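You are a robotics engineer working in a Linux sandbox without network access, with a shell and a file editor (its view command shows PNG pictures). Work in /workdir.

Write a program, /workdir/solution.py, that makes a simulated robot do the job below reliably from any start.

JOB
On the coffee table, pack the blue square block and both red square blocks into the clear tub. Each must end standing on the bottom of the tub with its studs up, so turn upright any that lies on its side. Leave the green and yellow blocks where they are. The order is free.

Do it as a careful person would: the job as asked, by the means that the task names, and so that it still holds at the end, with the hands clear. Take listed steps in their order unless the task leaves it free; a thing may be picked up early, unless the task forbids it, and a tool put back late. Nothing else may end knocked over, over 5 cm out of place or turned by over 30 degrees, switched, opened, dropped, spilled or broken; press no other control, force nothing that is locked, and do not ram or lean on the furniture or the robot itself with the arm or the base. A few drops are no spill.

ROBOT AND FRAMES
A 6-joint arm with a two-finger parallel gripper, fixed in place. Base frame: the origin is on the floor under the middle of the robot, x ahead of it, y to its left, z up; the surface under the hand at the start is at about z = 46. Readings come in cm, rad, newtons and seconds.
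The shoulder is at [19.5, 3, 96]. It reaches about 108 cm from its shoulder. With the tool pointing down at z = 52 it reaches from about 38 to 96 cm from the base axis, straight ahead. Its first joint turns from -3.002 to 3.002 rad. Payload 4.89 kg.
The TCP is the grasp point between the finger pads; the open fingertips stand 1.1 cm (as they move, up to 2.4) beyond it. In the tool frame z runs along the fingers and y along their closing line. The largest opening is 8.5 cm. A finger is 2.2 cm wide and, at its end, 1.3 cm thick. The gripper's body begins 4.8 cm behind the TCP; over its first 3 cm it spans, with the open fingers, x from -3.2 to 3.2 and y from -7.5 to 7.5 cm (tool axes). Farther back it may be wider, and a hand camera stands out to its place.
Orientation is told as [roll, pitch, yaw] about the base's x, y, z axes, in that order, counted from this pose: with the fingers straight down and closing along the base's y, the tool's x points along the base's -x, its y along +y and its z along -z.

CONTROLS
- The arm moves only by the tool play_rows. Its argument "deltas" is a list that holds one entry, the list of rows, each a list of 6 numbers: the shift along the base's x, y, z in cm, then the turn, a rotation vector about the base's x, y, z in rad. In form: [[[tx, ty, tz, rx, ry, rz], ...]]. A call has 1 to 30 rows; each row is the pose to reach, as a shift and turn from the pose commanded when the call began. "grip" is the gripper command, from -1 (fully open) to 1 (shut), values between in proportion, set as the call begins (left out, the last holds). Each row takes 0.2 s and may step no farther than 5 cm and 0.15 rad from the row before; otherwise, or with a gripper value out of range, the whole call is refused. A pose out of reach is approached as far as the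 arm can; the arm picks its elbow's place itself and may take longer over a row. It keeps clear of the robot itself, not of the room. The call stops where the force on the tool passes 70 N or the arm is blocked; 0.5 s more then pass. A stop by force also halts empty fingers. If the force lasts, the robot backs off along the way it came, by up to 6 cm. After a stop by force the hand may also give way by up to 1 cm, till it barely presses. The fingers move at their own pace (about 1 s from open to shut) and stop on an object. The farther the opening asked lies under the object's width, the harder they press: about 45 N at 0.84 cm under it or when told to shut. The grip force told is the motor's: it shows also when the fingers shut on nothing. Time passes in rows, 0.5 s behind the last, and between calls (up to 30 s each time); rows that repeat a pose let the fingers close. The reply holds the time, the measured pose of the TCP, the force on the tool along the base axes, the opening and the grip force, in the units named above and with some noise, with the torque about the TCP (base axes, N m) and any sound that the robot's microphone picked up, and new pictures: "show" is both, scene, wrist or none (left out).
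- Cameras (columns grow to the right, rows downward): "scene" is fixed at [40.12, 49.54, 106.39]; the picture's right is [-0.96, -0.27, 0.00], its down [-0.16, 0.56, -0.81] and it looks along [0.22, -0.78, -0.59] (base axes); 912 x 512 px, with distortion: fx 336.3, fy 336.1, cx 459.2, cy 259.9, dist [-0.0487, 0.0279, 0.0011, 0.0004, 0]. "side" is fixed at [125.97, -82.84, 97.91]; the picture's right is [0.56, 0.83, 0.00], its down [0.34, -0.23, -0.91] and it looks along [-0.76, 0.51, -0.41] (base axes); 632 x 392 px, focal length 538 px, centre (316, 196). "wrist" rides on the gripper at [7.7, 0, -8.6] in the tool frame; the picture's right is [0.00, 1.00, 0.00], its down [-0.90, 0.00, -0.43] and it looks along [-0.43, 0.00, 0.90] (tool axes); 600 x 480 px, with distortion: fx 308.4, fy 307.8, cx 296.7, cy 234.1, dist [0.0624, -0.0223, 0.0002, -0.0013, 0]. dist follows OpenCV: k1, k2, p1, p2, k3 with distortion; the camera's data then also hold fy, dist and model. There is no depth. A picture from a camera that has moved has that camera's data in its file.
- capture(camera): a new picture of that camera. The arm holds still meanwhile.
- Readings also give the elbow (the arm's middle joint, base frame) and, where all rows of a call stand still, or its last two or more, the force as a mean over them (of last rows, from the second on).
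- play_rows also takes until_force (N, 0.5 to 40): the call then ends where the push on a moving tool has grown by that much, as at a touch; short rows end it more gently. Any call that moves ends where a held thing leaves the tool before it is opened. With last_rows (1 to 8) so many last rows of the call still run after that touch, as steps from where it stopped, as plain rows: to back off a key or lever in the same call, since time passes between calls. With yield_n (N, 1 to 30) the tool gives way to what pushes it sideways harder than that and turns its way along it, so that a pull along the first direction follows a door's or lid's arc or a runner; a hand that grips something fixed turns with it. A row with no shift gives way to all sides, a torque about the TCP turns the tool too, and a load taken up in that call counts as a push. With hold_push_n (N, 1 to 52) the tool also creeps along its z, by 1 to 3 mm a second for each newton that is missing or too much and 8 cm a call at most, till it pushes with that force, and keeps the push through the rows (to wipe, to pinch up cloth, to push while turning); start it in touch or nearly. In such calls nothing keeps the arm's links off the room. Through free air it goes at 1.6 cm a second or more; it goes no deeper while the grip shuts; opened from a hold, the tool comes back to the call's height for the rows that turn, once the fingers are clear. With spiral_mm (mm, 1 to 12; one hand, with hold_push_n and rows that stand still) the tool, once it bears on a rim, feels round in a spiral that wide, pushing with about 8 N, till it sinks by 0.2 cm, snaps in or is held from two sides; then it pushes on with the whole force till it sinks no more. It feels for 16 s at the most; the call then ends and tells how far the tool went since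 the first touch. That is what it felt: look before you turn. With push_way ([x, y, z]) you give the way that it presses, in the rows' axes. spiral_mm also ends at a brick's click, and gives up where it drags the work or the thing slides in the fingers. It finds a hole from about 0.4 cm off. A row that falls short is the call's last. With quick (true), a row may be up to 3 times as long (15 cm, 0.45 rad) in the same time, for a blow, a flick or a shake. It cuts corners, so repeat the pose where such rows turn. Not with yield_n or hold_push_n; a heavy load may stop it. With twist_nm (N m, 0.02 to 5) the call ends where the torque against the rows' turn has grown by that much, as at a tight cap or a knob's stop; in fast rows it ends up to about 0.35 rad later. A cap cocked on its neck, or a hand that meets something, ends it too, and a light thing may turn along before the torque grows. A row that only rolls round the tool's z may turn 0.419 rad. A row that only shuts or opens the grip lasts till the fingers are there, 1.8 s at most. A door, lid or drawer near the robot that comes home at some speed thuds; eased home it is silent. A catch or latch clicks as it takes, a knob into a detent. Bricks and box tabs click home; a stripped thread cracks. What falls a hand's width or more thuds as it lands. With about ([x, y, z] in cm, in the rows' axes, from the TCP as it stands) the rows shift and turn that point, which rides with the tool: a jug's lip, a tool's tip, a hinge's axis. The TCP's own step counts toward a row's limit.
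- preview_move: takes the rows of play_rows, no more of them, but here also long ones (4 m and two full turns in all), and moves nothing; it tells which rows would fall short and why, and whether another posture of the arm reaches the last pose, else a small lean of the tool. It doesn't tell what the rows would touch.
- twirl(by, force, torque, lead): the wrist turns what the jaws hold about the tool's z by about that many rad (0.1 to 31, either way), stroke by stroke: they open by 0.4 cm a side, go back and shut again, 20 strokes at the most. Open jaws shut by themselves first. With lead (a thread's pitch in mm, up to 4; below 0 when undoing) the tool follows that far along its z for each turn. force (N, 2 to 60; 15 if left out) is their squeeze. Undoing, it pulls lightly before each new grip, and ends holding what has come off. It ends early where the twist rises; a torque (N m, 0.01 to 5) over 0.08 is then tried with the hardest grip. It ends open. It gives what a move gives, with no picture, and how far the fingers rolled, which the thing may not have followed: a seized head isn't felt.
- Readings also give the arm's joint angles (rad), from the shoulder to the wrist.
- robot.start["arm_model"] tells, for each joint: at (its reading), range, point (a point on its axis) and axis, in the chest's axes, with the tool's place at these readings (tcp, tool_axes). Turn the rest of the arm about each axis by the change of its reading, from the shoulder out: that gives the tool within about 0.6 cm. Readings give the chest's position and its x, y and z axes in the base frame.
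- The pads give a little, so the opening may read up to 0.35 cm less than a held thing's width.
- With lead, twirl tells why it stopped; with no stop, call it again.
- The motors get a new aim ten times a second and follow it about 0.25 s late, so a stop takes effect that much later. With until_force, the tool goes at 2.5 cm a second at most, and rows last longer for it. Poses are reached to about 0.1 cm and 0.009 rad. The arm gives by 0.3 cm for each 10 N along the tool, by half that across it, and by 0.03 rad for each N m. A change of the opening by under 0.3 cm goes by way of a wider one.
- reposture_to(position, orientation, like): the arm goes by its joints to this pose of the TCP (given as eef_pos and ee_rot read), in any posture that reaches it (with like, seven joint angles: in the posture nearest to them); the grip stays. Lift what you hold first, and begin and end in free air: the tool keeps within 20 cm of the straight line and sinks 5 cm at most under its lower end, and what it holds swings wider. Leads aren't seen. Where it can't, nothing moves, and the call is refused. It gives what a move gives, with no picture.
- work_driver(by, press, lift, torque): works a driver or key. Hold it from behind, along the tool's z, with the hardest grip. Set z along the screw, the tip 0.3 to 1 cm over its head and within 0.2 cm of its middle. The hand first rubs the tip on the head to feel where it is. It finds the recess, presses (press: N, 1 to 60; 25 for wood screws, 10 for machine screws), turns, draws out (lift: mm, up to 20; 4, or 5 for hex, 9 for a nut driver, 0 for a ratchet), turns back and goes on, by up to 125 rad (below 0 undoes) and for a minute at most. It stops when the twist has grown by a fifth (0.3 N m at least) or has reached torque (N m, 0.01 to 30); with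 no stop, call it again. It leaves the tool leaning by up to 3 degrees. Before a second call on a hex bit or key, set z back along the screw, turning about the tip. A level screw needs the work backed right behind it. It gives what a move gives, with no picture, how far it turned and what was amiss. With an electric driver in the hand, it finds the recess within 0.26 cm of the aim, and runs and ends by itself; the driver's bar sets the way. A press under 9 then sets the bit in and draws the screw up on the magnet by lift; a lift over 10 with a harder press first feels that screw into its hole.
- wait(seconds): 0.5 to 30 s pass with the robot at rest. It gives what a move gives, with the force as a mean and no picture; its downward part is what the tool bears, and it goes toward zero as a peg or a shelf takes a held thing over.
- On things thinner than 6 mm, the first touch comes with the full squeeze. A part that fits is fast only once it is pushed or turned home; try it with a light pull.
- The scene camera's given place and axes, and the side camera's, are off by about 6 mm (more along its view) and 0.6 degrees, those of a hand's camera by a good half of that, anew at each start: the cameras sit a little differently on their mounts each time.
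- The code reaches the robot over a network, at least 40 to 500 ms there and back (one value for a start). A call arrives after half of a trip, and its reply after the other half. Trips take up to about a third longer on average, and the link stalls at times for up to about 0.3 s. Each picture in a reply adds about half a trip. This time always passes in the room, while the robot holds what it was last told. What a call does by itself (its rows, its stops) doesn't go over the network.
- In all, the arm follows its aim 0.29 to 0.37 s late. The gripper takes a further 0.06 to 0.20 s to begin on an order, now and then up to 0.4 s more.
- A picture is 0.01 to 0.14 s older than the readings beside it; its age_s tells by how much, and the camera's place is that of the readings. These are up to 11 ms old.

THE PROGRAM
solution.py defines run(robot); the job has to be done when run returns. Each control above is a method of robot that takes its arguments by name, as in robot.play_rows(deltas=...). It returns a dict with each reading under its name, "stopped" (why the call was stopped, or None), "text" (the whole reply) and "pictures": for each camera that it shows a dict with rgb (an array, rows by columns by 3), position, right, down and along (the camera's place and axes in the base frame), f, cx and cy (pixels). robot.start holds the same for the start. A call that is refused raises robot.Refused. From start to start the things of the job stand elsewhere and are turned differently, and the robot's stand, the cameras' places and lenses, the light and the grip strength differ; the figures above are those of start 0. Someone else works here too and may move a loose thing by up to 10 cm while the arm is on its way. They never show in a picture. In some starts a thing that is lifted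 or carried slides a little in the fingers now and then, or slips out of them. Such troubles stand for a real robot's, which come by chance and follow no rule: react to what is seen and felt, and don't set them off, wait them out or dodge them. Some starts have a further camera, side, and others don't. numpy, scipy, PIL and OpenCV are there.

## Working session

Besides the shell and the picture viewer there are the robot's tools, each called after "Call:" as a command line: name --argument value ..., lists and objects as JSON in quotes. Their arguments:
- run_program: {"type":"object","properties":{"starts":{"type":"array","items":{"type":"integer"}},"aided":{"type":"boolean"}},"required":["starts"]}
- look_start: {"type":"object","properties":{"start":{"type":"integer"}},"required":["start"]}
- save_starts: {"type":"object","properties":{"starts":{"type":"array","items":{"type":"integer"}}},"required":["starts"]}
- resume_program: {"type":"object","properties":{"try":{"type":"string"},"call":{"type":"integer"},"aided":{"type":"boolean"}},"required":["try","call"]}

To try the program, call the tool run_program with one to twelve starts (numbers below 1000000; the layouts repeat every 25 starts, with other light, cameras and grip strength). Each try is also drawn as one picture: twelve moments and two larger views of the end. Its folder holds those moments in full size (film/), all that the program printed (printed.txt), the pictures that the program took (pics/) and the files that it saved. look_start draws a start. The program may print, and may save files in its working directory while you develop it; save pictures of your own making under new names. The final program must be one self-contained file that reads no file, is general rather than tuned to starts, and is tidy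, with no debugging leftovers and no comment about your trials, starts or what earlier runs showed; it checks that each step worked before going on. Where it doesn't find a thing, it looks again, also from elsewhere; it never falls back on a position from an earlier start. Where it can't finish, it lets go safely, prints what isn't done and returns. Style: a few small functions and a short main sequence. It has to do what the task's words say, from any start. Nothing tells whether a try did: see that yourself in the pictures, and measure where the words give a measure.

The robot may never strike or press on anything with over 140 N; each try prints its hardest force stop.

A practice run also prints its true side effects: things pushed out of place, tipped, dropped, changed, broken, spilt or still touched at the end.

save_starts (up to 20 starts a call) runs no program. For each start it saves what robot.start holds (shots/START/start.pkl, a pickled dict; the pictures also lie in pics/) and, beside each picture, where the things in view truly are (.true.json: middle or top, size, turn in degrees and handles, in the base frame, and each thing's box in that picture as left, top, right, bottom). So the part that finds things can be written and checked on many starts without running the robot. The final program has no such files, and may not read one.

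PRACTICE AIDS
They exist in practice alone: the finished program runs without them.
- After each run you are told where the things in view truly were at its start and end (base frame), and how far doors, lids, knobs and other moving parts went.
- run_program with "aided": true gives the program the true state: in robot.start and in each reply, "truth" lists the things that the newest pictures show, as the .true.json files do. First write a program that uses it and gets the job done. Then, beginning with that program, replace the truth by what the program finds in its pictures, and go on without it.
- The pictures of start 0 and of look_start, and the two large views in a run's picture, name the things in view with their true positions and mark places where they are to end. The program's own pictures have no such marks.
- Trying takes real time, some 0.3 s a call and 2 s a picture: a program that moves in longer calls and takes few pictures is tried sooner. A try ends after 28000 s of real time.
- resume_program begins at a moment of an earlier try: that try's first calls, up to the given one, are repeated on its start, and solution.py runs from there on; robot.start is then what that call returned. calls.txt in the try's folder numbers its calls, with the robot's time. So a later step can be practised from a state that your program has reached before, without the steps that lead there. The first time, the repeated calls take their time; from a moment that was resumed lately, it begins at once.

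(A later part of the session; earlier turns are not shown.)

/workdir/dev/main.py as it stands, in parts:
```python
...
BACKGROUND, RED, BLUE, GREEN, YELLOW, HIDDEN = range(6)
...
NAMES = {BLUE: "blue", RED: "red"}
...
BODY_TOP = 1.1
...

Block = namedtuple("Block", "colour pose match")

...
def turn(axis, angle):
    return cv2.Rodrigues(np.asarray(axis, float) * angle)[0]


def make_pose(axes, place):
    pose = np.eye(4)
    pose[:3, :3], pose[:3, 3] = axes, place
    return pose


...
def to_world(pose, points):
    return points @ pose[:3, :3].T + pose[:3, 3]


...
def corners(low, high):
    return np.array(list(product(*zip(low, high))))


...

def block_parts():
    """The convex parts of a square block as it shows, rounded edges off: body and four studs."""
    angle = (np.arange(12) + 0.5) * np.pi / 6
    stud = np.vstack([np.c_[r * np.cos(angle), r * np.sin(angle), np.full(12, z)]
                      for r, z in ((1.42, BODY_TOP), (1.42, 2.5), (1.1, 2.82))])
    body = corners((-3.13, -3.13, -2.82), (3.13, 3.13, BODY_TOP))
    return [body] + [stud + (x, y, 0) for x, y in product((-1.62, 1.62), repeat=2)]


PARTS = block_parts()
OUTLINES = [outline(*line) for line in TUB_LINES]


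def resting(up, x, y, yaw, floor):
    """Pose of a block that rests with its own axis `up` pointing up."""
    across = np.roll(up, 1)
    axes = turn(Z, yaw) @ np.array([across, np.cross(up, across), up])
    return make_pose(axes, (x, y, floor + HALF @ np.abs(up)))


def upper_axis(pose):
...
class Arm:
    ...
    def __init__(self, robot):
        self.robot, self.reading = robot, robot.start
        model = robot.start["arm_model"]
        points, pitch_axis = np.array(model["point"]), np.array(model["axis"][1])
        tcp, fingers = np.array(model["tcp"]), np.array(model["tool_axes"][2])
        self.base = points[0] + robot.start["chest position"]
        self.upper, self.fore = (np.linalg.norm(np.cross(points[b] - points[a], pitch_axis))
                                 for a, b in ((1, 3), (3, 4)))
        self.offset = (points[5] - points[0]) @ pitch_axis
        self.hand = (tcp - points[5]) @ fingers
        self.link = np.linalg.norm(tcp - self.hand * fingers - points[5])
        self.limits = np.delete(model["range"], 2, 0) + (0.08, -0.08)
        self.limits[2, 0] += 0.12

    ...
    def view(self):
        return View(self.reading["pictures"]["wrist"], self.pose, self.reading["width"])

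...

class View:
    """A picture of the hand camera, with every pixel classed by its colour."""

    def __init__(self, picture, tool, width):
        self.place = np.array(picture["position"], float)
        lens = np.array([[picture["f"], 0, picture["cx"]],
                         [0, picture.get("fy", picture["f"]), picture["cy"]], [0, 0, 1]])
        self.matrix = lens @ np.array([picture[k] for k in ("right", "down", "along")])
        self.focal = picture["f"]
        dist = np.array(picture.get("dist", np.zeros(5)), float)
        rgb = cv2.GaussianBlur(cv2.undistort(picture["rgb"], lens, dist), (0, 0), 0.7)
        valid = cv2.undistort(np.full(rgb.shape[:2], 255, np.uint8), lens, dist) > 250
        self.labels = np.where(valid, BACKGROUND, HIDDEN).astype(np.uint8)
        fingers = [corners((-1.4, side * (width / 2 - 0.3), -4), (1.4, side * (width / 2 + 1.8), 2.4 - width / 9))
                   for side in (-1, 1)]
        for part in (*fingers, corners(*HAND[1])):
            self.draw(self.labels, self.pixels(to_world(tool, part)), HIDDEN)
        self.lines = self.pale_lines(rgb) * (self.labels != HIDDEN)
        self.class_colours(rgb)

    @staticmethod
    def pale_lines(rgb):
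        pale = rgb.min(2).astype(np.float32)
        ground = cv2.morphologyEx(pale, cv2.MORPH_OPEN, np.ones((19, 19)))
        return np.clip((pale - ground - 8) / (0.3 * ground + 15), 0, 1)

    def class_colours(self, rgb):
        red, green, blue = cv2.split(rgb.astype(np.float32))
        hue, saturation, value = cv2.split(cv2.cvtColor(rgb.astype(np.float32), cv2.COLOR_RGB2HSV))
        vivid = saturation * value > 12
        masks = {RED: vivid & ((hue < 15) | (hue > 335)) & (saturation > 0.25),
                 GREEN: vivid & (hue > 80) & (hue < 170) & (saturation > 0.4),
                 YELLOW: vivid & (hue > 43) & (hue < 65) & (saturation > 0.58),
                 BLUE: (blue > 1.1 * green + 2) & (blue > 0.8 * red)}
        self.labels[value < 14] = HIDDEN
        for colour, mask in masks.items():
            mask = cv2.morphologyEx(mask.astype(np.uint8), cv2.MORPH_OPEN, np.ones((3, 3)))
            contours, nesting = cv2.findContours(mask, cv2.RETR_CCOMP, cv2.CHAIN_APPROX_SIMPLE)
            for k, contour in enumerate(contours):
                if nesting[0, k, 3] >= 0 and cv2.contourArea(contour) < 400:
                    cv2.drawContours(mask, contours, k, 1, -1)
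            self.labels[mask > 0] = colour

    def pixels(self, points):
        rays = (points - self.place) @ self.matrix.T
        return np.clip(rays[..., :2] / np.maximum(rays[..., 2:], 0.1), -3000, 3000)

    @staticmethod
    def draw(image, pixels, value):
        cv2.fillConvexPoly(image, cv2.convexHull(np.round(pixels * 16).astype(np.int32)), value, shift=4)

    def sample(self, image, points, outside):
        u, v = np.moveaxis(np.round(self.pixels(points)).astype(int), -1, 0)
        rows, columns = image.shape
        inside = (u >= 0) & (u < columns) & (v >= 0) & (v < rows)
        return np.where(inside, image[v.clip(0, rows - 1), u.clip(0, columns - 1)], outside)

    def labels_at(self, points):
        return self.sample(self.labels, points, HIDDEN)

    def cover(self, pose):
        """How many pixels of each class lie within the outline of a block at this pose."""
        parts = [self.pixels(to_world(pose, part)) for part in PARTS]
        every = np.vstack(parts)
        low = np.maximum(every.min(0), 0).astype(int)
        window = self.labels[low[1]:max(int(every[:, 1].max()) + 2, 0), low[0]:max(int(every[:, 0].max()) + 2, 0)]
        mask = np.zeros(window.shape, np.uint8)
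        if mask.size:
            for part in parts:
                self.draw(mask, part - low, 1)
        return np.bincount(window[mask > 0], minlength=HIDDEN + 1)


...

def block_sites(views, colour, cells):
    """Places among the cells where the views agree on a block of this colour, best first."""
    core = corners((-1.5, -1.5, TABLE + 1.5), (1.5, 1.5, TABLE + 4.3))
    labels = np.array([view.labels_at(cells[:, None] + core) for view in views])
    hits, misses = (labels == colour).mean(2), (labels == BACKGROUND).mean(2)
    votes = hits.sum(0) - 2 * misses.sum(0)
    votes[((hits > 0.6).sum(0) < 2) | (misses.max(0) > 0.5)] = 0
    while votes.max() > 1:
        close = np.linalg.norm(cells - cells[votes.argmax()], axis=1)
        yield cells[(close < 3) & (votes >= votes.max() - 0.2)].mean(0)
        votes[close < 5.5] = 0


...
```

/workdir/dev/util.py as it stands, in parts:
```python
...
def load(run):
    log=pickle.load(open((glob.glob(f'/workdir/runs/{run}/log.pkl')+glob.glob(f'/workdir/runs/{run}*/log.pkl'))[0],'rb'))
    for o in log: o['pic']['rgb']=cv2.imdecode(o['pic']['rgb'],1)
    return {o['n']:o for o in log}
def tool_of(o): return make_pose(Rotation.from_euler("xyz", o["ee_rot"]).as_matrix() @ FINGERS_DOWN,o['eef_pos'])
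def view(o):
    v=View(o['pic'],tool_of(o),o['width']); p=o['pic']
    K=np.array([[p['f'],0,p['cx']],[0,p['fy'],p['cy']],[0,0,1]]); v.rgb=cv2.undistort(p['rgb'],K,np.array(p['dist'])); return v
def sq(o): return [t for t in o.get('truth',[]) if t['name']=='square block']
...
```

View /workdir/pics/m1.png

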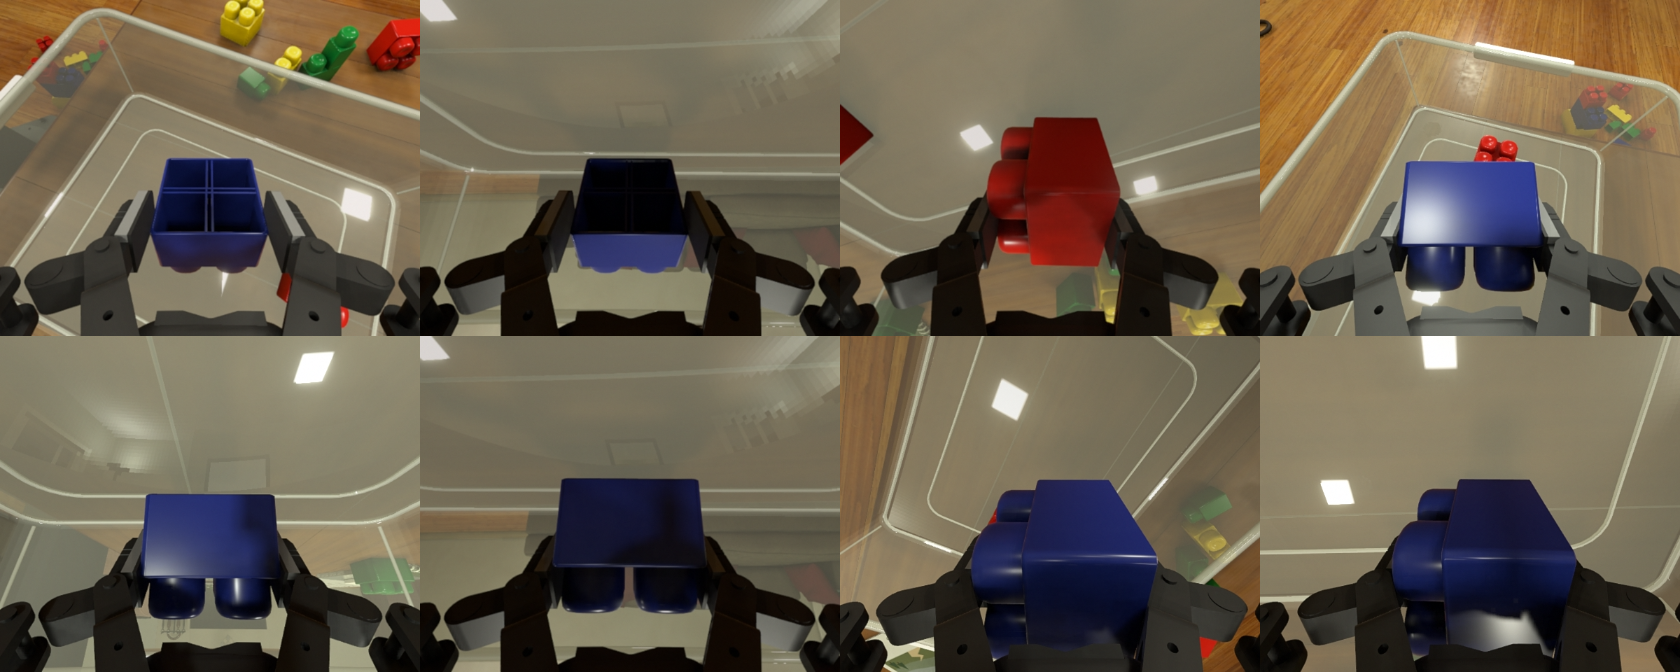

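```bash
cd /workdir/dev; python3 - <<'EOF'
s=open('main.py').read()
def sub(a,b,new):
    global s
    i=s.index(a); j=s.index(b,i); s=s[:i]+new+s[j:]
sub('class View:','def block_sites','''class View:
    """A picture of the hand camera, with every pixel classed by its colour."""

    def __init__(self, picture, tool, width, mount):
        lens = np.array([[picture["f"], 0, picture["cx"]],
                         [0, picture.get("fy", picture["f"]), picture["cy"]], [0, 0, 1]])
        self.axes = np.array([picture[k] for k in ("right", "down", "along")], float)
        self.place = picture["position"] + mount @ self.axes[:2]
        self.matrix, self.focal = lens @ self.axes, picture["f"]
        dist = np.array(picture.get("dist", np.zeros(5)), float)
        rgb = cv2.GaussianBlur(cv2.undistort(picture["rgb"], lens, dist), (0, 0), 0.7).astype(np.float32)
        valid = cv2.undistort(np.full(rgb.shape[:2], 255, np.uint8), lens, dist) > 250
        self.labels = np.where(valid, BACKGROUND, HIDDEN).astype(np.uint8)
        for part in gripper_parts(width):
            self.draw(self.labels, self.pixels(to_world(tool, part)), HIDDEN)
        self.open = self.labels == BACKGROUND
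        self.lines = self.pale_lines(rgb.min(2)) * self.open
        self.class_colours(rgb)

    @staticmethod
    def pale_lines(pale):
        ground = cv2.morphologyEx(pale, cv2.MORPH_OPEN, np.ones((19, 19)))
        return np.clip((pale - ground - 8) / (0.3 * ground + 15), 0, 1)

    def class_colours(self, rgb):
        red, green, blue = cv2.split(rgb)
        hue, saturation, value = cv2.split(cv2.cvtColor(rgb, cv2.COLOR_RGB2HSV))
        vivid = saturation * value > 12
        masks = {RED: vivid & ((hue < 15) | (hue > 335)) & (saturation > 0.25),
                 GREEN: vivid & (hue > 80) & (hue < 170) & (saturation > 0.4),
                 YELLOW: vivid & (hue > 43) & (hue < 65) & (saturation > 0.58),
                 BLUE: (blue > 1.1 * green + 2) & (blue > 0.8 * red)}
        glare = (rgb.min(2) > 170) | ((blue > 0.98 * green) & (blue > 90))
        self.labels[glare | (value < 14)] = HIDDEN
        for colour, mask in masks.items():
            mask = cv2.morphologyEx(mask.astype(np.uint8), cv2.MORPH_OPEN, np.ones((3, 3)))
            contours, nesting = cv2.findContours(mask, cv2.RETR_CCOMP, cv2.CHAIN_APPROX_SIMPLE)
            for k, contour in enumerate(contours):
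                if nesting[0, k, 3] >= 0 and cv2.contourArea(contour) < 400:
                    cv2.drawContours(mask, contours, k, 1, -1)
            self.labels[mask > 0] = colour

    def pixels(self, points):
        rays = (points - self.place) @ self.matrix.T
        return np.clip(rays[..., :2] / np.maximum(rays[..., 2:], 0.1), -3000, 3000)

    @staticmethod
    def draw(image, pixels, value):
        """Fill the hull of the points, drawn in by the half pixel that filling adds."""
        spokes = pixels - pixels.mean(0)
        pixels = pixels - 0.6 * spokes / (np.hypot(*spokes.T)[:, None] + 1e-6)
        cv2.fillConvexPoly(image, cv2.convexHull(np.round(pixels * 16).astype(np.int32)), value, shift=4)

    def sample(self, image, points, outside):
        u, v = np.moveaxis(np.round(self.pixels(points)).astype(int), -1, 0)
        rows, columns = image.shape
        inside = (u >= 0) & (u < columns) & (v >= 0) & (v < rows)
        return np.where(inside, image[v.clip(0, rows - 1), u.clip(0, columns - 1)], outside)

    def labels_at(self, points):
        return self.sample(self.labels, points, HIDDEN)

    def cover(self, pose, shift=(0, 0)):
        """The area of each class within a block's outline, with the camera shifted on its mount."""
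        parts = self.pixels(to_world(pose, PARTS) - shift @ self.axes[:2])
        low, high = (np.maximum(edge, 0).astype(int) for edge in (parts.min((0, 1)), parts.max((0, 1)) + 2))
        window = self.labels[low[1]:high[1], low[0]:high[0]]
        mask = np.zeros(window.shape, np.uint8)
        if mask.size:
            for part in parts:
                self.draw(mask, part - low, 1)
        return np.bincount(window[mask > 0], minlength=HIDDEN + 1)


def refine(score, start, steps):
    """Climb from `start` to the nearest peak of `score`."""
    start, steps = np.array(start, float), np.array(steps, float)
    simplex = np.vstack([np.zeros(len(steps)), np.eye(len(steps))])
    best = minimize(lambda d: -score(start + d * steps), simplex[0], method="Nelder-Mead",
                    options={"initial_simplex": simplex, "xatol": 0.05, "fatol": np.inf})
    return start + best.x * steps, -best.fun


def agreement(views, colour, near, hidden=0.0):
    """A score for block poses: the area that has the block's colour less the area that hasn't."""
    scales = [((near - v.place) @ v.axes[2] / v.focal) ** 2 / len(views) for v in views]

    def score(pose, shift=(0, 0)):
        areas = sum(scale * view.cover(pose, shift) for scale, view in zip(scales, views))
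        return areas[colour] - areas[BACKGROUND] - hidden * areas[HIDDEN] - 2 * np.dot(shift, shift)
    return score


def match(views, colour, pose, shift=(0, 0)):
    """The share of the block's visible outline that has its colour."""
    counts = sum(view.cover(pose, shift) for view in views)
    return counts[colour] / (counts[colour] + counts[BACKGROUND] + 50)


def moved(pose, shift, swing):
    """A pose shifted, and turned about its own middle."""
    return make_pose(turn(swing, 1) @ pose[:3, :3], pose[:3, 3] + shift)


def fit_block(views, colour, x, y, floor):
    """The pose near (x, y), and the camera's shift on its mount, that explain the views best."""
    near = np.array([x, y, floor + 3])
    views = [view for view in views if view.labels_at(near) != HIDDEN] or views
    score = agreement(views, colour, near)
    (x, y, *shift), _ = refine(lambda p: score(resting(Z, *p[:2], 0, floor), p[2:]),
                               (x, y, 0, 0), (1, 1, 0.3, 0.3))
    fits = []
    for up, count in ((Z, 6), (-Z, 6), (X, 24)):
        def rate(p):
            return score(resting(up, *p[:3], floor), p[3:])
        starts = [np.array([x, y, k * np.pi / 12, *shift]) for k in range(count)]
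        for first in range(0, count, 6):
            best, value = refine(rate, max(starts[first:first + 6], key=rate), (0.4, 0.4, 0.15, 0.2, 0.2))
            fits.append((value, resting(up, *best[:3], floor), best[3:]))
    value, pose, shift = max(fits, key=lambda fit: fit[0])
    change, propped = refine(lambda p: score(moved(pose, p[:3], p[3:]), shift), np.zeros(6), [0.5] * 3 + [0.25] * 3)
    if propped > value + 2.5 and np.hypot(*change[3:5]) + 0.2 * change[2] > 0.2:
        pose = moved(pose, change[:3], change[3:])
    debug("   fit", NAMES[colour], pose[:3, 3].round(2), pose[:3, 2].round(2), round(match(views, colour, pose, shift), 3), shift.round(2), "margin", round(value - sorted(f[0] for f in fits if f[1][:3, 2] @ max(fits, key=lambda f: f[0])[1][:3, 2] < 0.8)[-1], 1), "free", round(propped - value, 1), change[2:5].round(2))  # DEBUG
    return Block(colour, pose, match(views, colour, pose, shift), shift)


''')
sub('def block_parts','PARTS =','''def block_parts():
    """The convex parts of a square block as it shows: its body and four studs."""
    angle = (np.arange(12) + 0.5) * np.pi / 6
    stud = np.vstack([np.c_[r * np.cos(angle), r * np.sin(angle), np.full(12, z)]
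                      for r, z in ((1.45, BODY_TOP), (1.45, 2.5), (1.1, 2.85))])
    body = np.resize(corners((-3.2, -3.2, -2.87), (3.2, 3.2, BODY_TOP)), stud.shape)
    return np.array([body] + [stud + (x, y, 0) for x, y in product((-1.62, 1.62), repeat=2)])


def gripper_parts(width):
    """Convex parts that cover the gripper in the hand camera's picture."""
    inner = width / 2 - 0.3
    finger = corners((-1.4, inner, -4), (1.4, inner + 2.1, 2.4 - width / 9))
    knuckle = np.array([(x, y, z) for x in (-2.2, 2.2)
                        for y, z in ((inner - 0.3, -2.6), (8, -2.6), (8, -10), (0.5, -8))])
    palm = corners((-1.8, -4, -8), (1.8, 4, -4.5))
    return [finger, knuckle, finger * (1, -1, 1), knuckle * (1, -1, 1), palm]


''')
s=s.replace('"colour pose match"','"colour pose match shift"')
s=s.replace('self.robot, self.reading = robot, robot.start\n','self.robot, self.reading = robot, robot.start\n        self.mount = np.zeros(2)  # the hand camera\'s shift to its right and down\n')
s=s.replace('self.pose, self.reading["width"])','self.pose, self.reading["width"], self.mount)')
s=s.replace('print("   ','debug("   ')
s=s.replace('Block = namedtuple','debug = print  # DEBUG\nBlock = namedtuple')
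open('main.py','w').write(s)
u=open('util.py').read()
u=u.replace("def view(o):\n    v=View(o['pic'],tool_of(o),o['width'])","def view(o,mount=np.zeros(2)):\n    v=View(o['pic'],tool_of(o),o['width'],mount)")
u+='''
def rings(L):
    """groups of consecutive pictures that form a look-around"""
    ns=sorted(L); out=[]; cur=[]
    for n in ns:
        o=L[n]; ok=o['width']>8 and 71<o['eef_pos'][2]<99
        if cur and (not ok or n!=cur[-1]+1 or len(cur)==4): out.append(cur); cur=[]
        if ok: cur.append(n)
    if cur: out.append(cur)
    return [g for g in out if len(g)>=3]
RUNS=['003','004_start1','004_start4','004_start5','004_start8','004_start9','004_start11']
'''
open('util.py','w').write(u)
EOF
cat > t5.py <<'EOF'
from util import *
import io
last=[]
main.debug=lambda *a: last.append(a)
for r in (sys.argv[1:] or RUNS):
    L=load(r); rows=[]; t0=time.time()
    for g in rings(L):
        V=[view(L[n]) for n in g]
        for t in sq(L[g[-1]]):
            c=np.array(t['centre']); lab=[int(v.labels_at(c)) for v in V]
            if not any(np.allclose(c,u['centre'],atol=.2) for u in sq(L[g[0]])): continue
            for col in (RED,BLUE):
                if lab.count(col)==len(V):
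                    b=fit_block(V,col,c[0]+.5,c[1]-.5,t['foot_top_z'][0]); a=last[-1]
                    k = 1 if abs(b.pose[2, 1]) < .5 else 0
                    yaw = np.degrees(np.arctan2(b.pose[1, k], b.pose[0, k]))
                    rows.append((abs(np.degrees(np.arccos(b.pose[2,2]))-t['tilt'])>10,np.linalg.norm(b.pose[:2,3]-c[:2]),abs((yaw-t['yaw']+45)%90-45),b.match,a[7],a[9],*b.shift))
    R=np.array(rows,float)
    print(r,len(R),'wrong',R[:,0].sum(),'err',R[:,1].max().round(2),'yaw',R[:,2].max().round(1),'match',R[:,3].min().round(3),np.median(R[:,3]).round(3),'margin',R[:,4].min(),np.median(R[:,4]),'free',R[:,5].max(),'shift',R[:,6:].mean(0).round(2),R[:,6:].std(0).round(2),'s/fit',round((time.time()-t0)/len(R),1))
EOF
python3 t5.py
```

```text
003 22 wrong 0.0 err 0.35 yaw 2.2 match 0.918 0.958 margin 3.0 3.4 free 0.3 shift [-0.02 -0.16] [0.02 0.03] s/fit 1.4
004_start1 10 wrong 0.0 err 0.2 yaw 1.1 match 0.97 0.985 margin 3.7 4.1 free 0.2 shift [-0.33  0.36] [0.02 0.02] s/fit 1.2
004_start4 19 wrong 0.0 err 0.19 yaw 1.7 match 0.888 0.987 margin 2.9 4.3 free 0.2 shift [-0.09  0.05] [0.02 0.05] s/fit 1.3
004_start5 6 wrong 0.0 err 0.13 yaw 1.3 match 0.985 0.991 margin 3.3 3.55 free 0.1 shift [0.18 0.27] [0.04 0.04] s/fit 1.3
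004_start8 8 wrong 0.0 err 0.29 yaw 0.7 match 0.949 0.974 margin 2.9 3.8499999999999996 free 0.2 shift [-0.01 -0.17] [0.04 0.03] s/fit 1.3
004_start9 6 wrong 0.0 err 0.18 yaw 0.7 match 0.993 0.994 margin 1.0 1.4500000000000002 free 0.3 shift [-0.05 -0.09] [0.03 0.03] s/fit 1.3
004_start11 13 wrong 0.0 err 0.18 yaw 0.9 match 0.973 0.986 margin 3.0 3.9 free 0.2 shift [0.44 0.04] [0.03 0.03] s/fit 1.3
```

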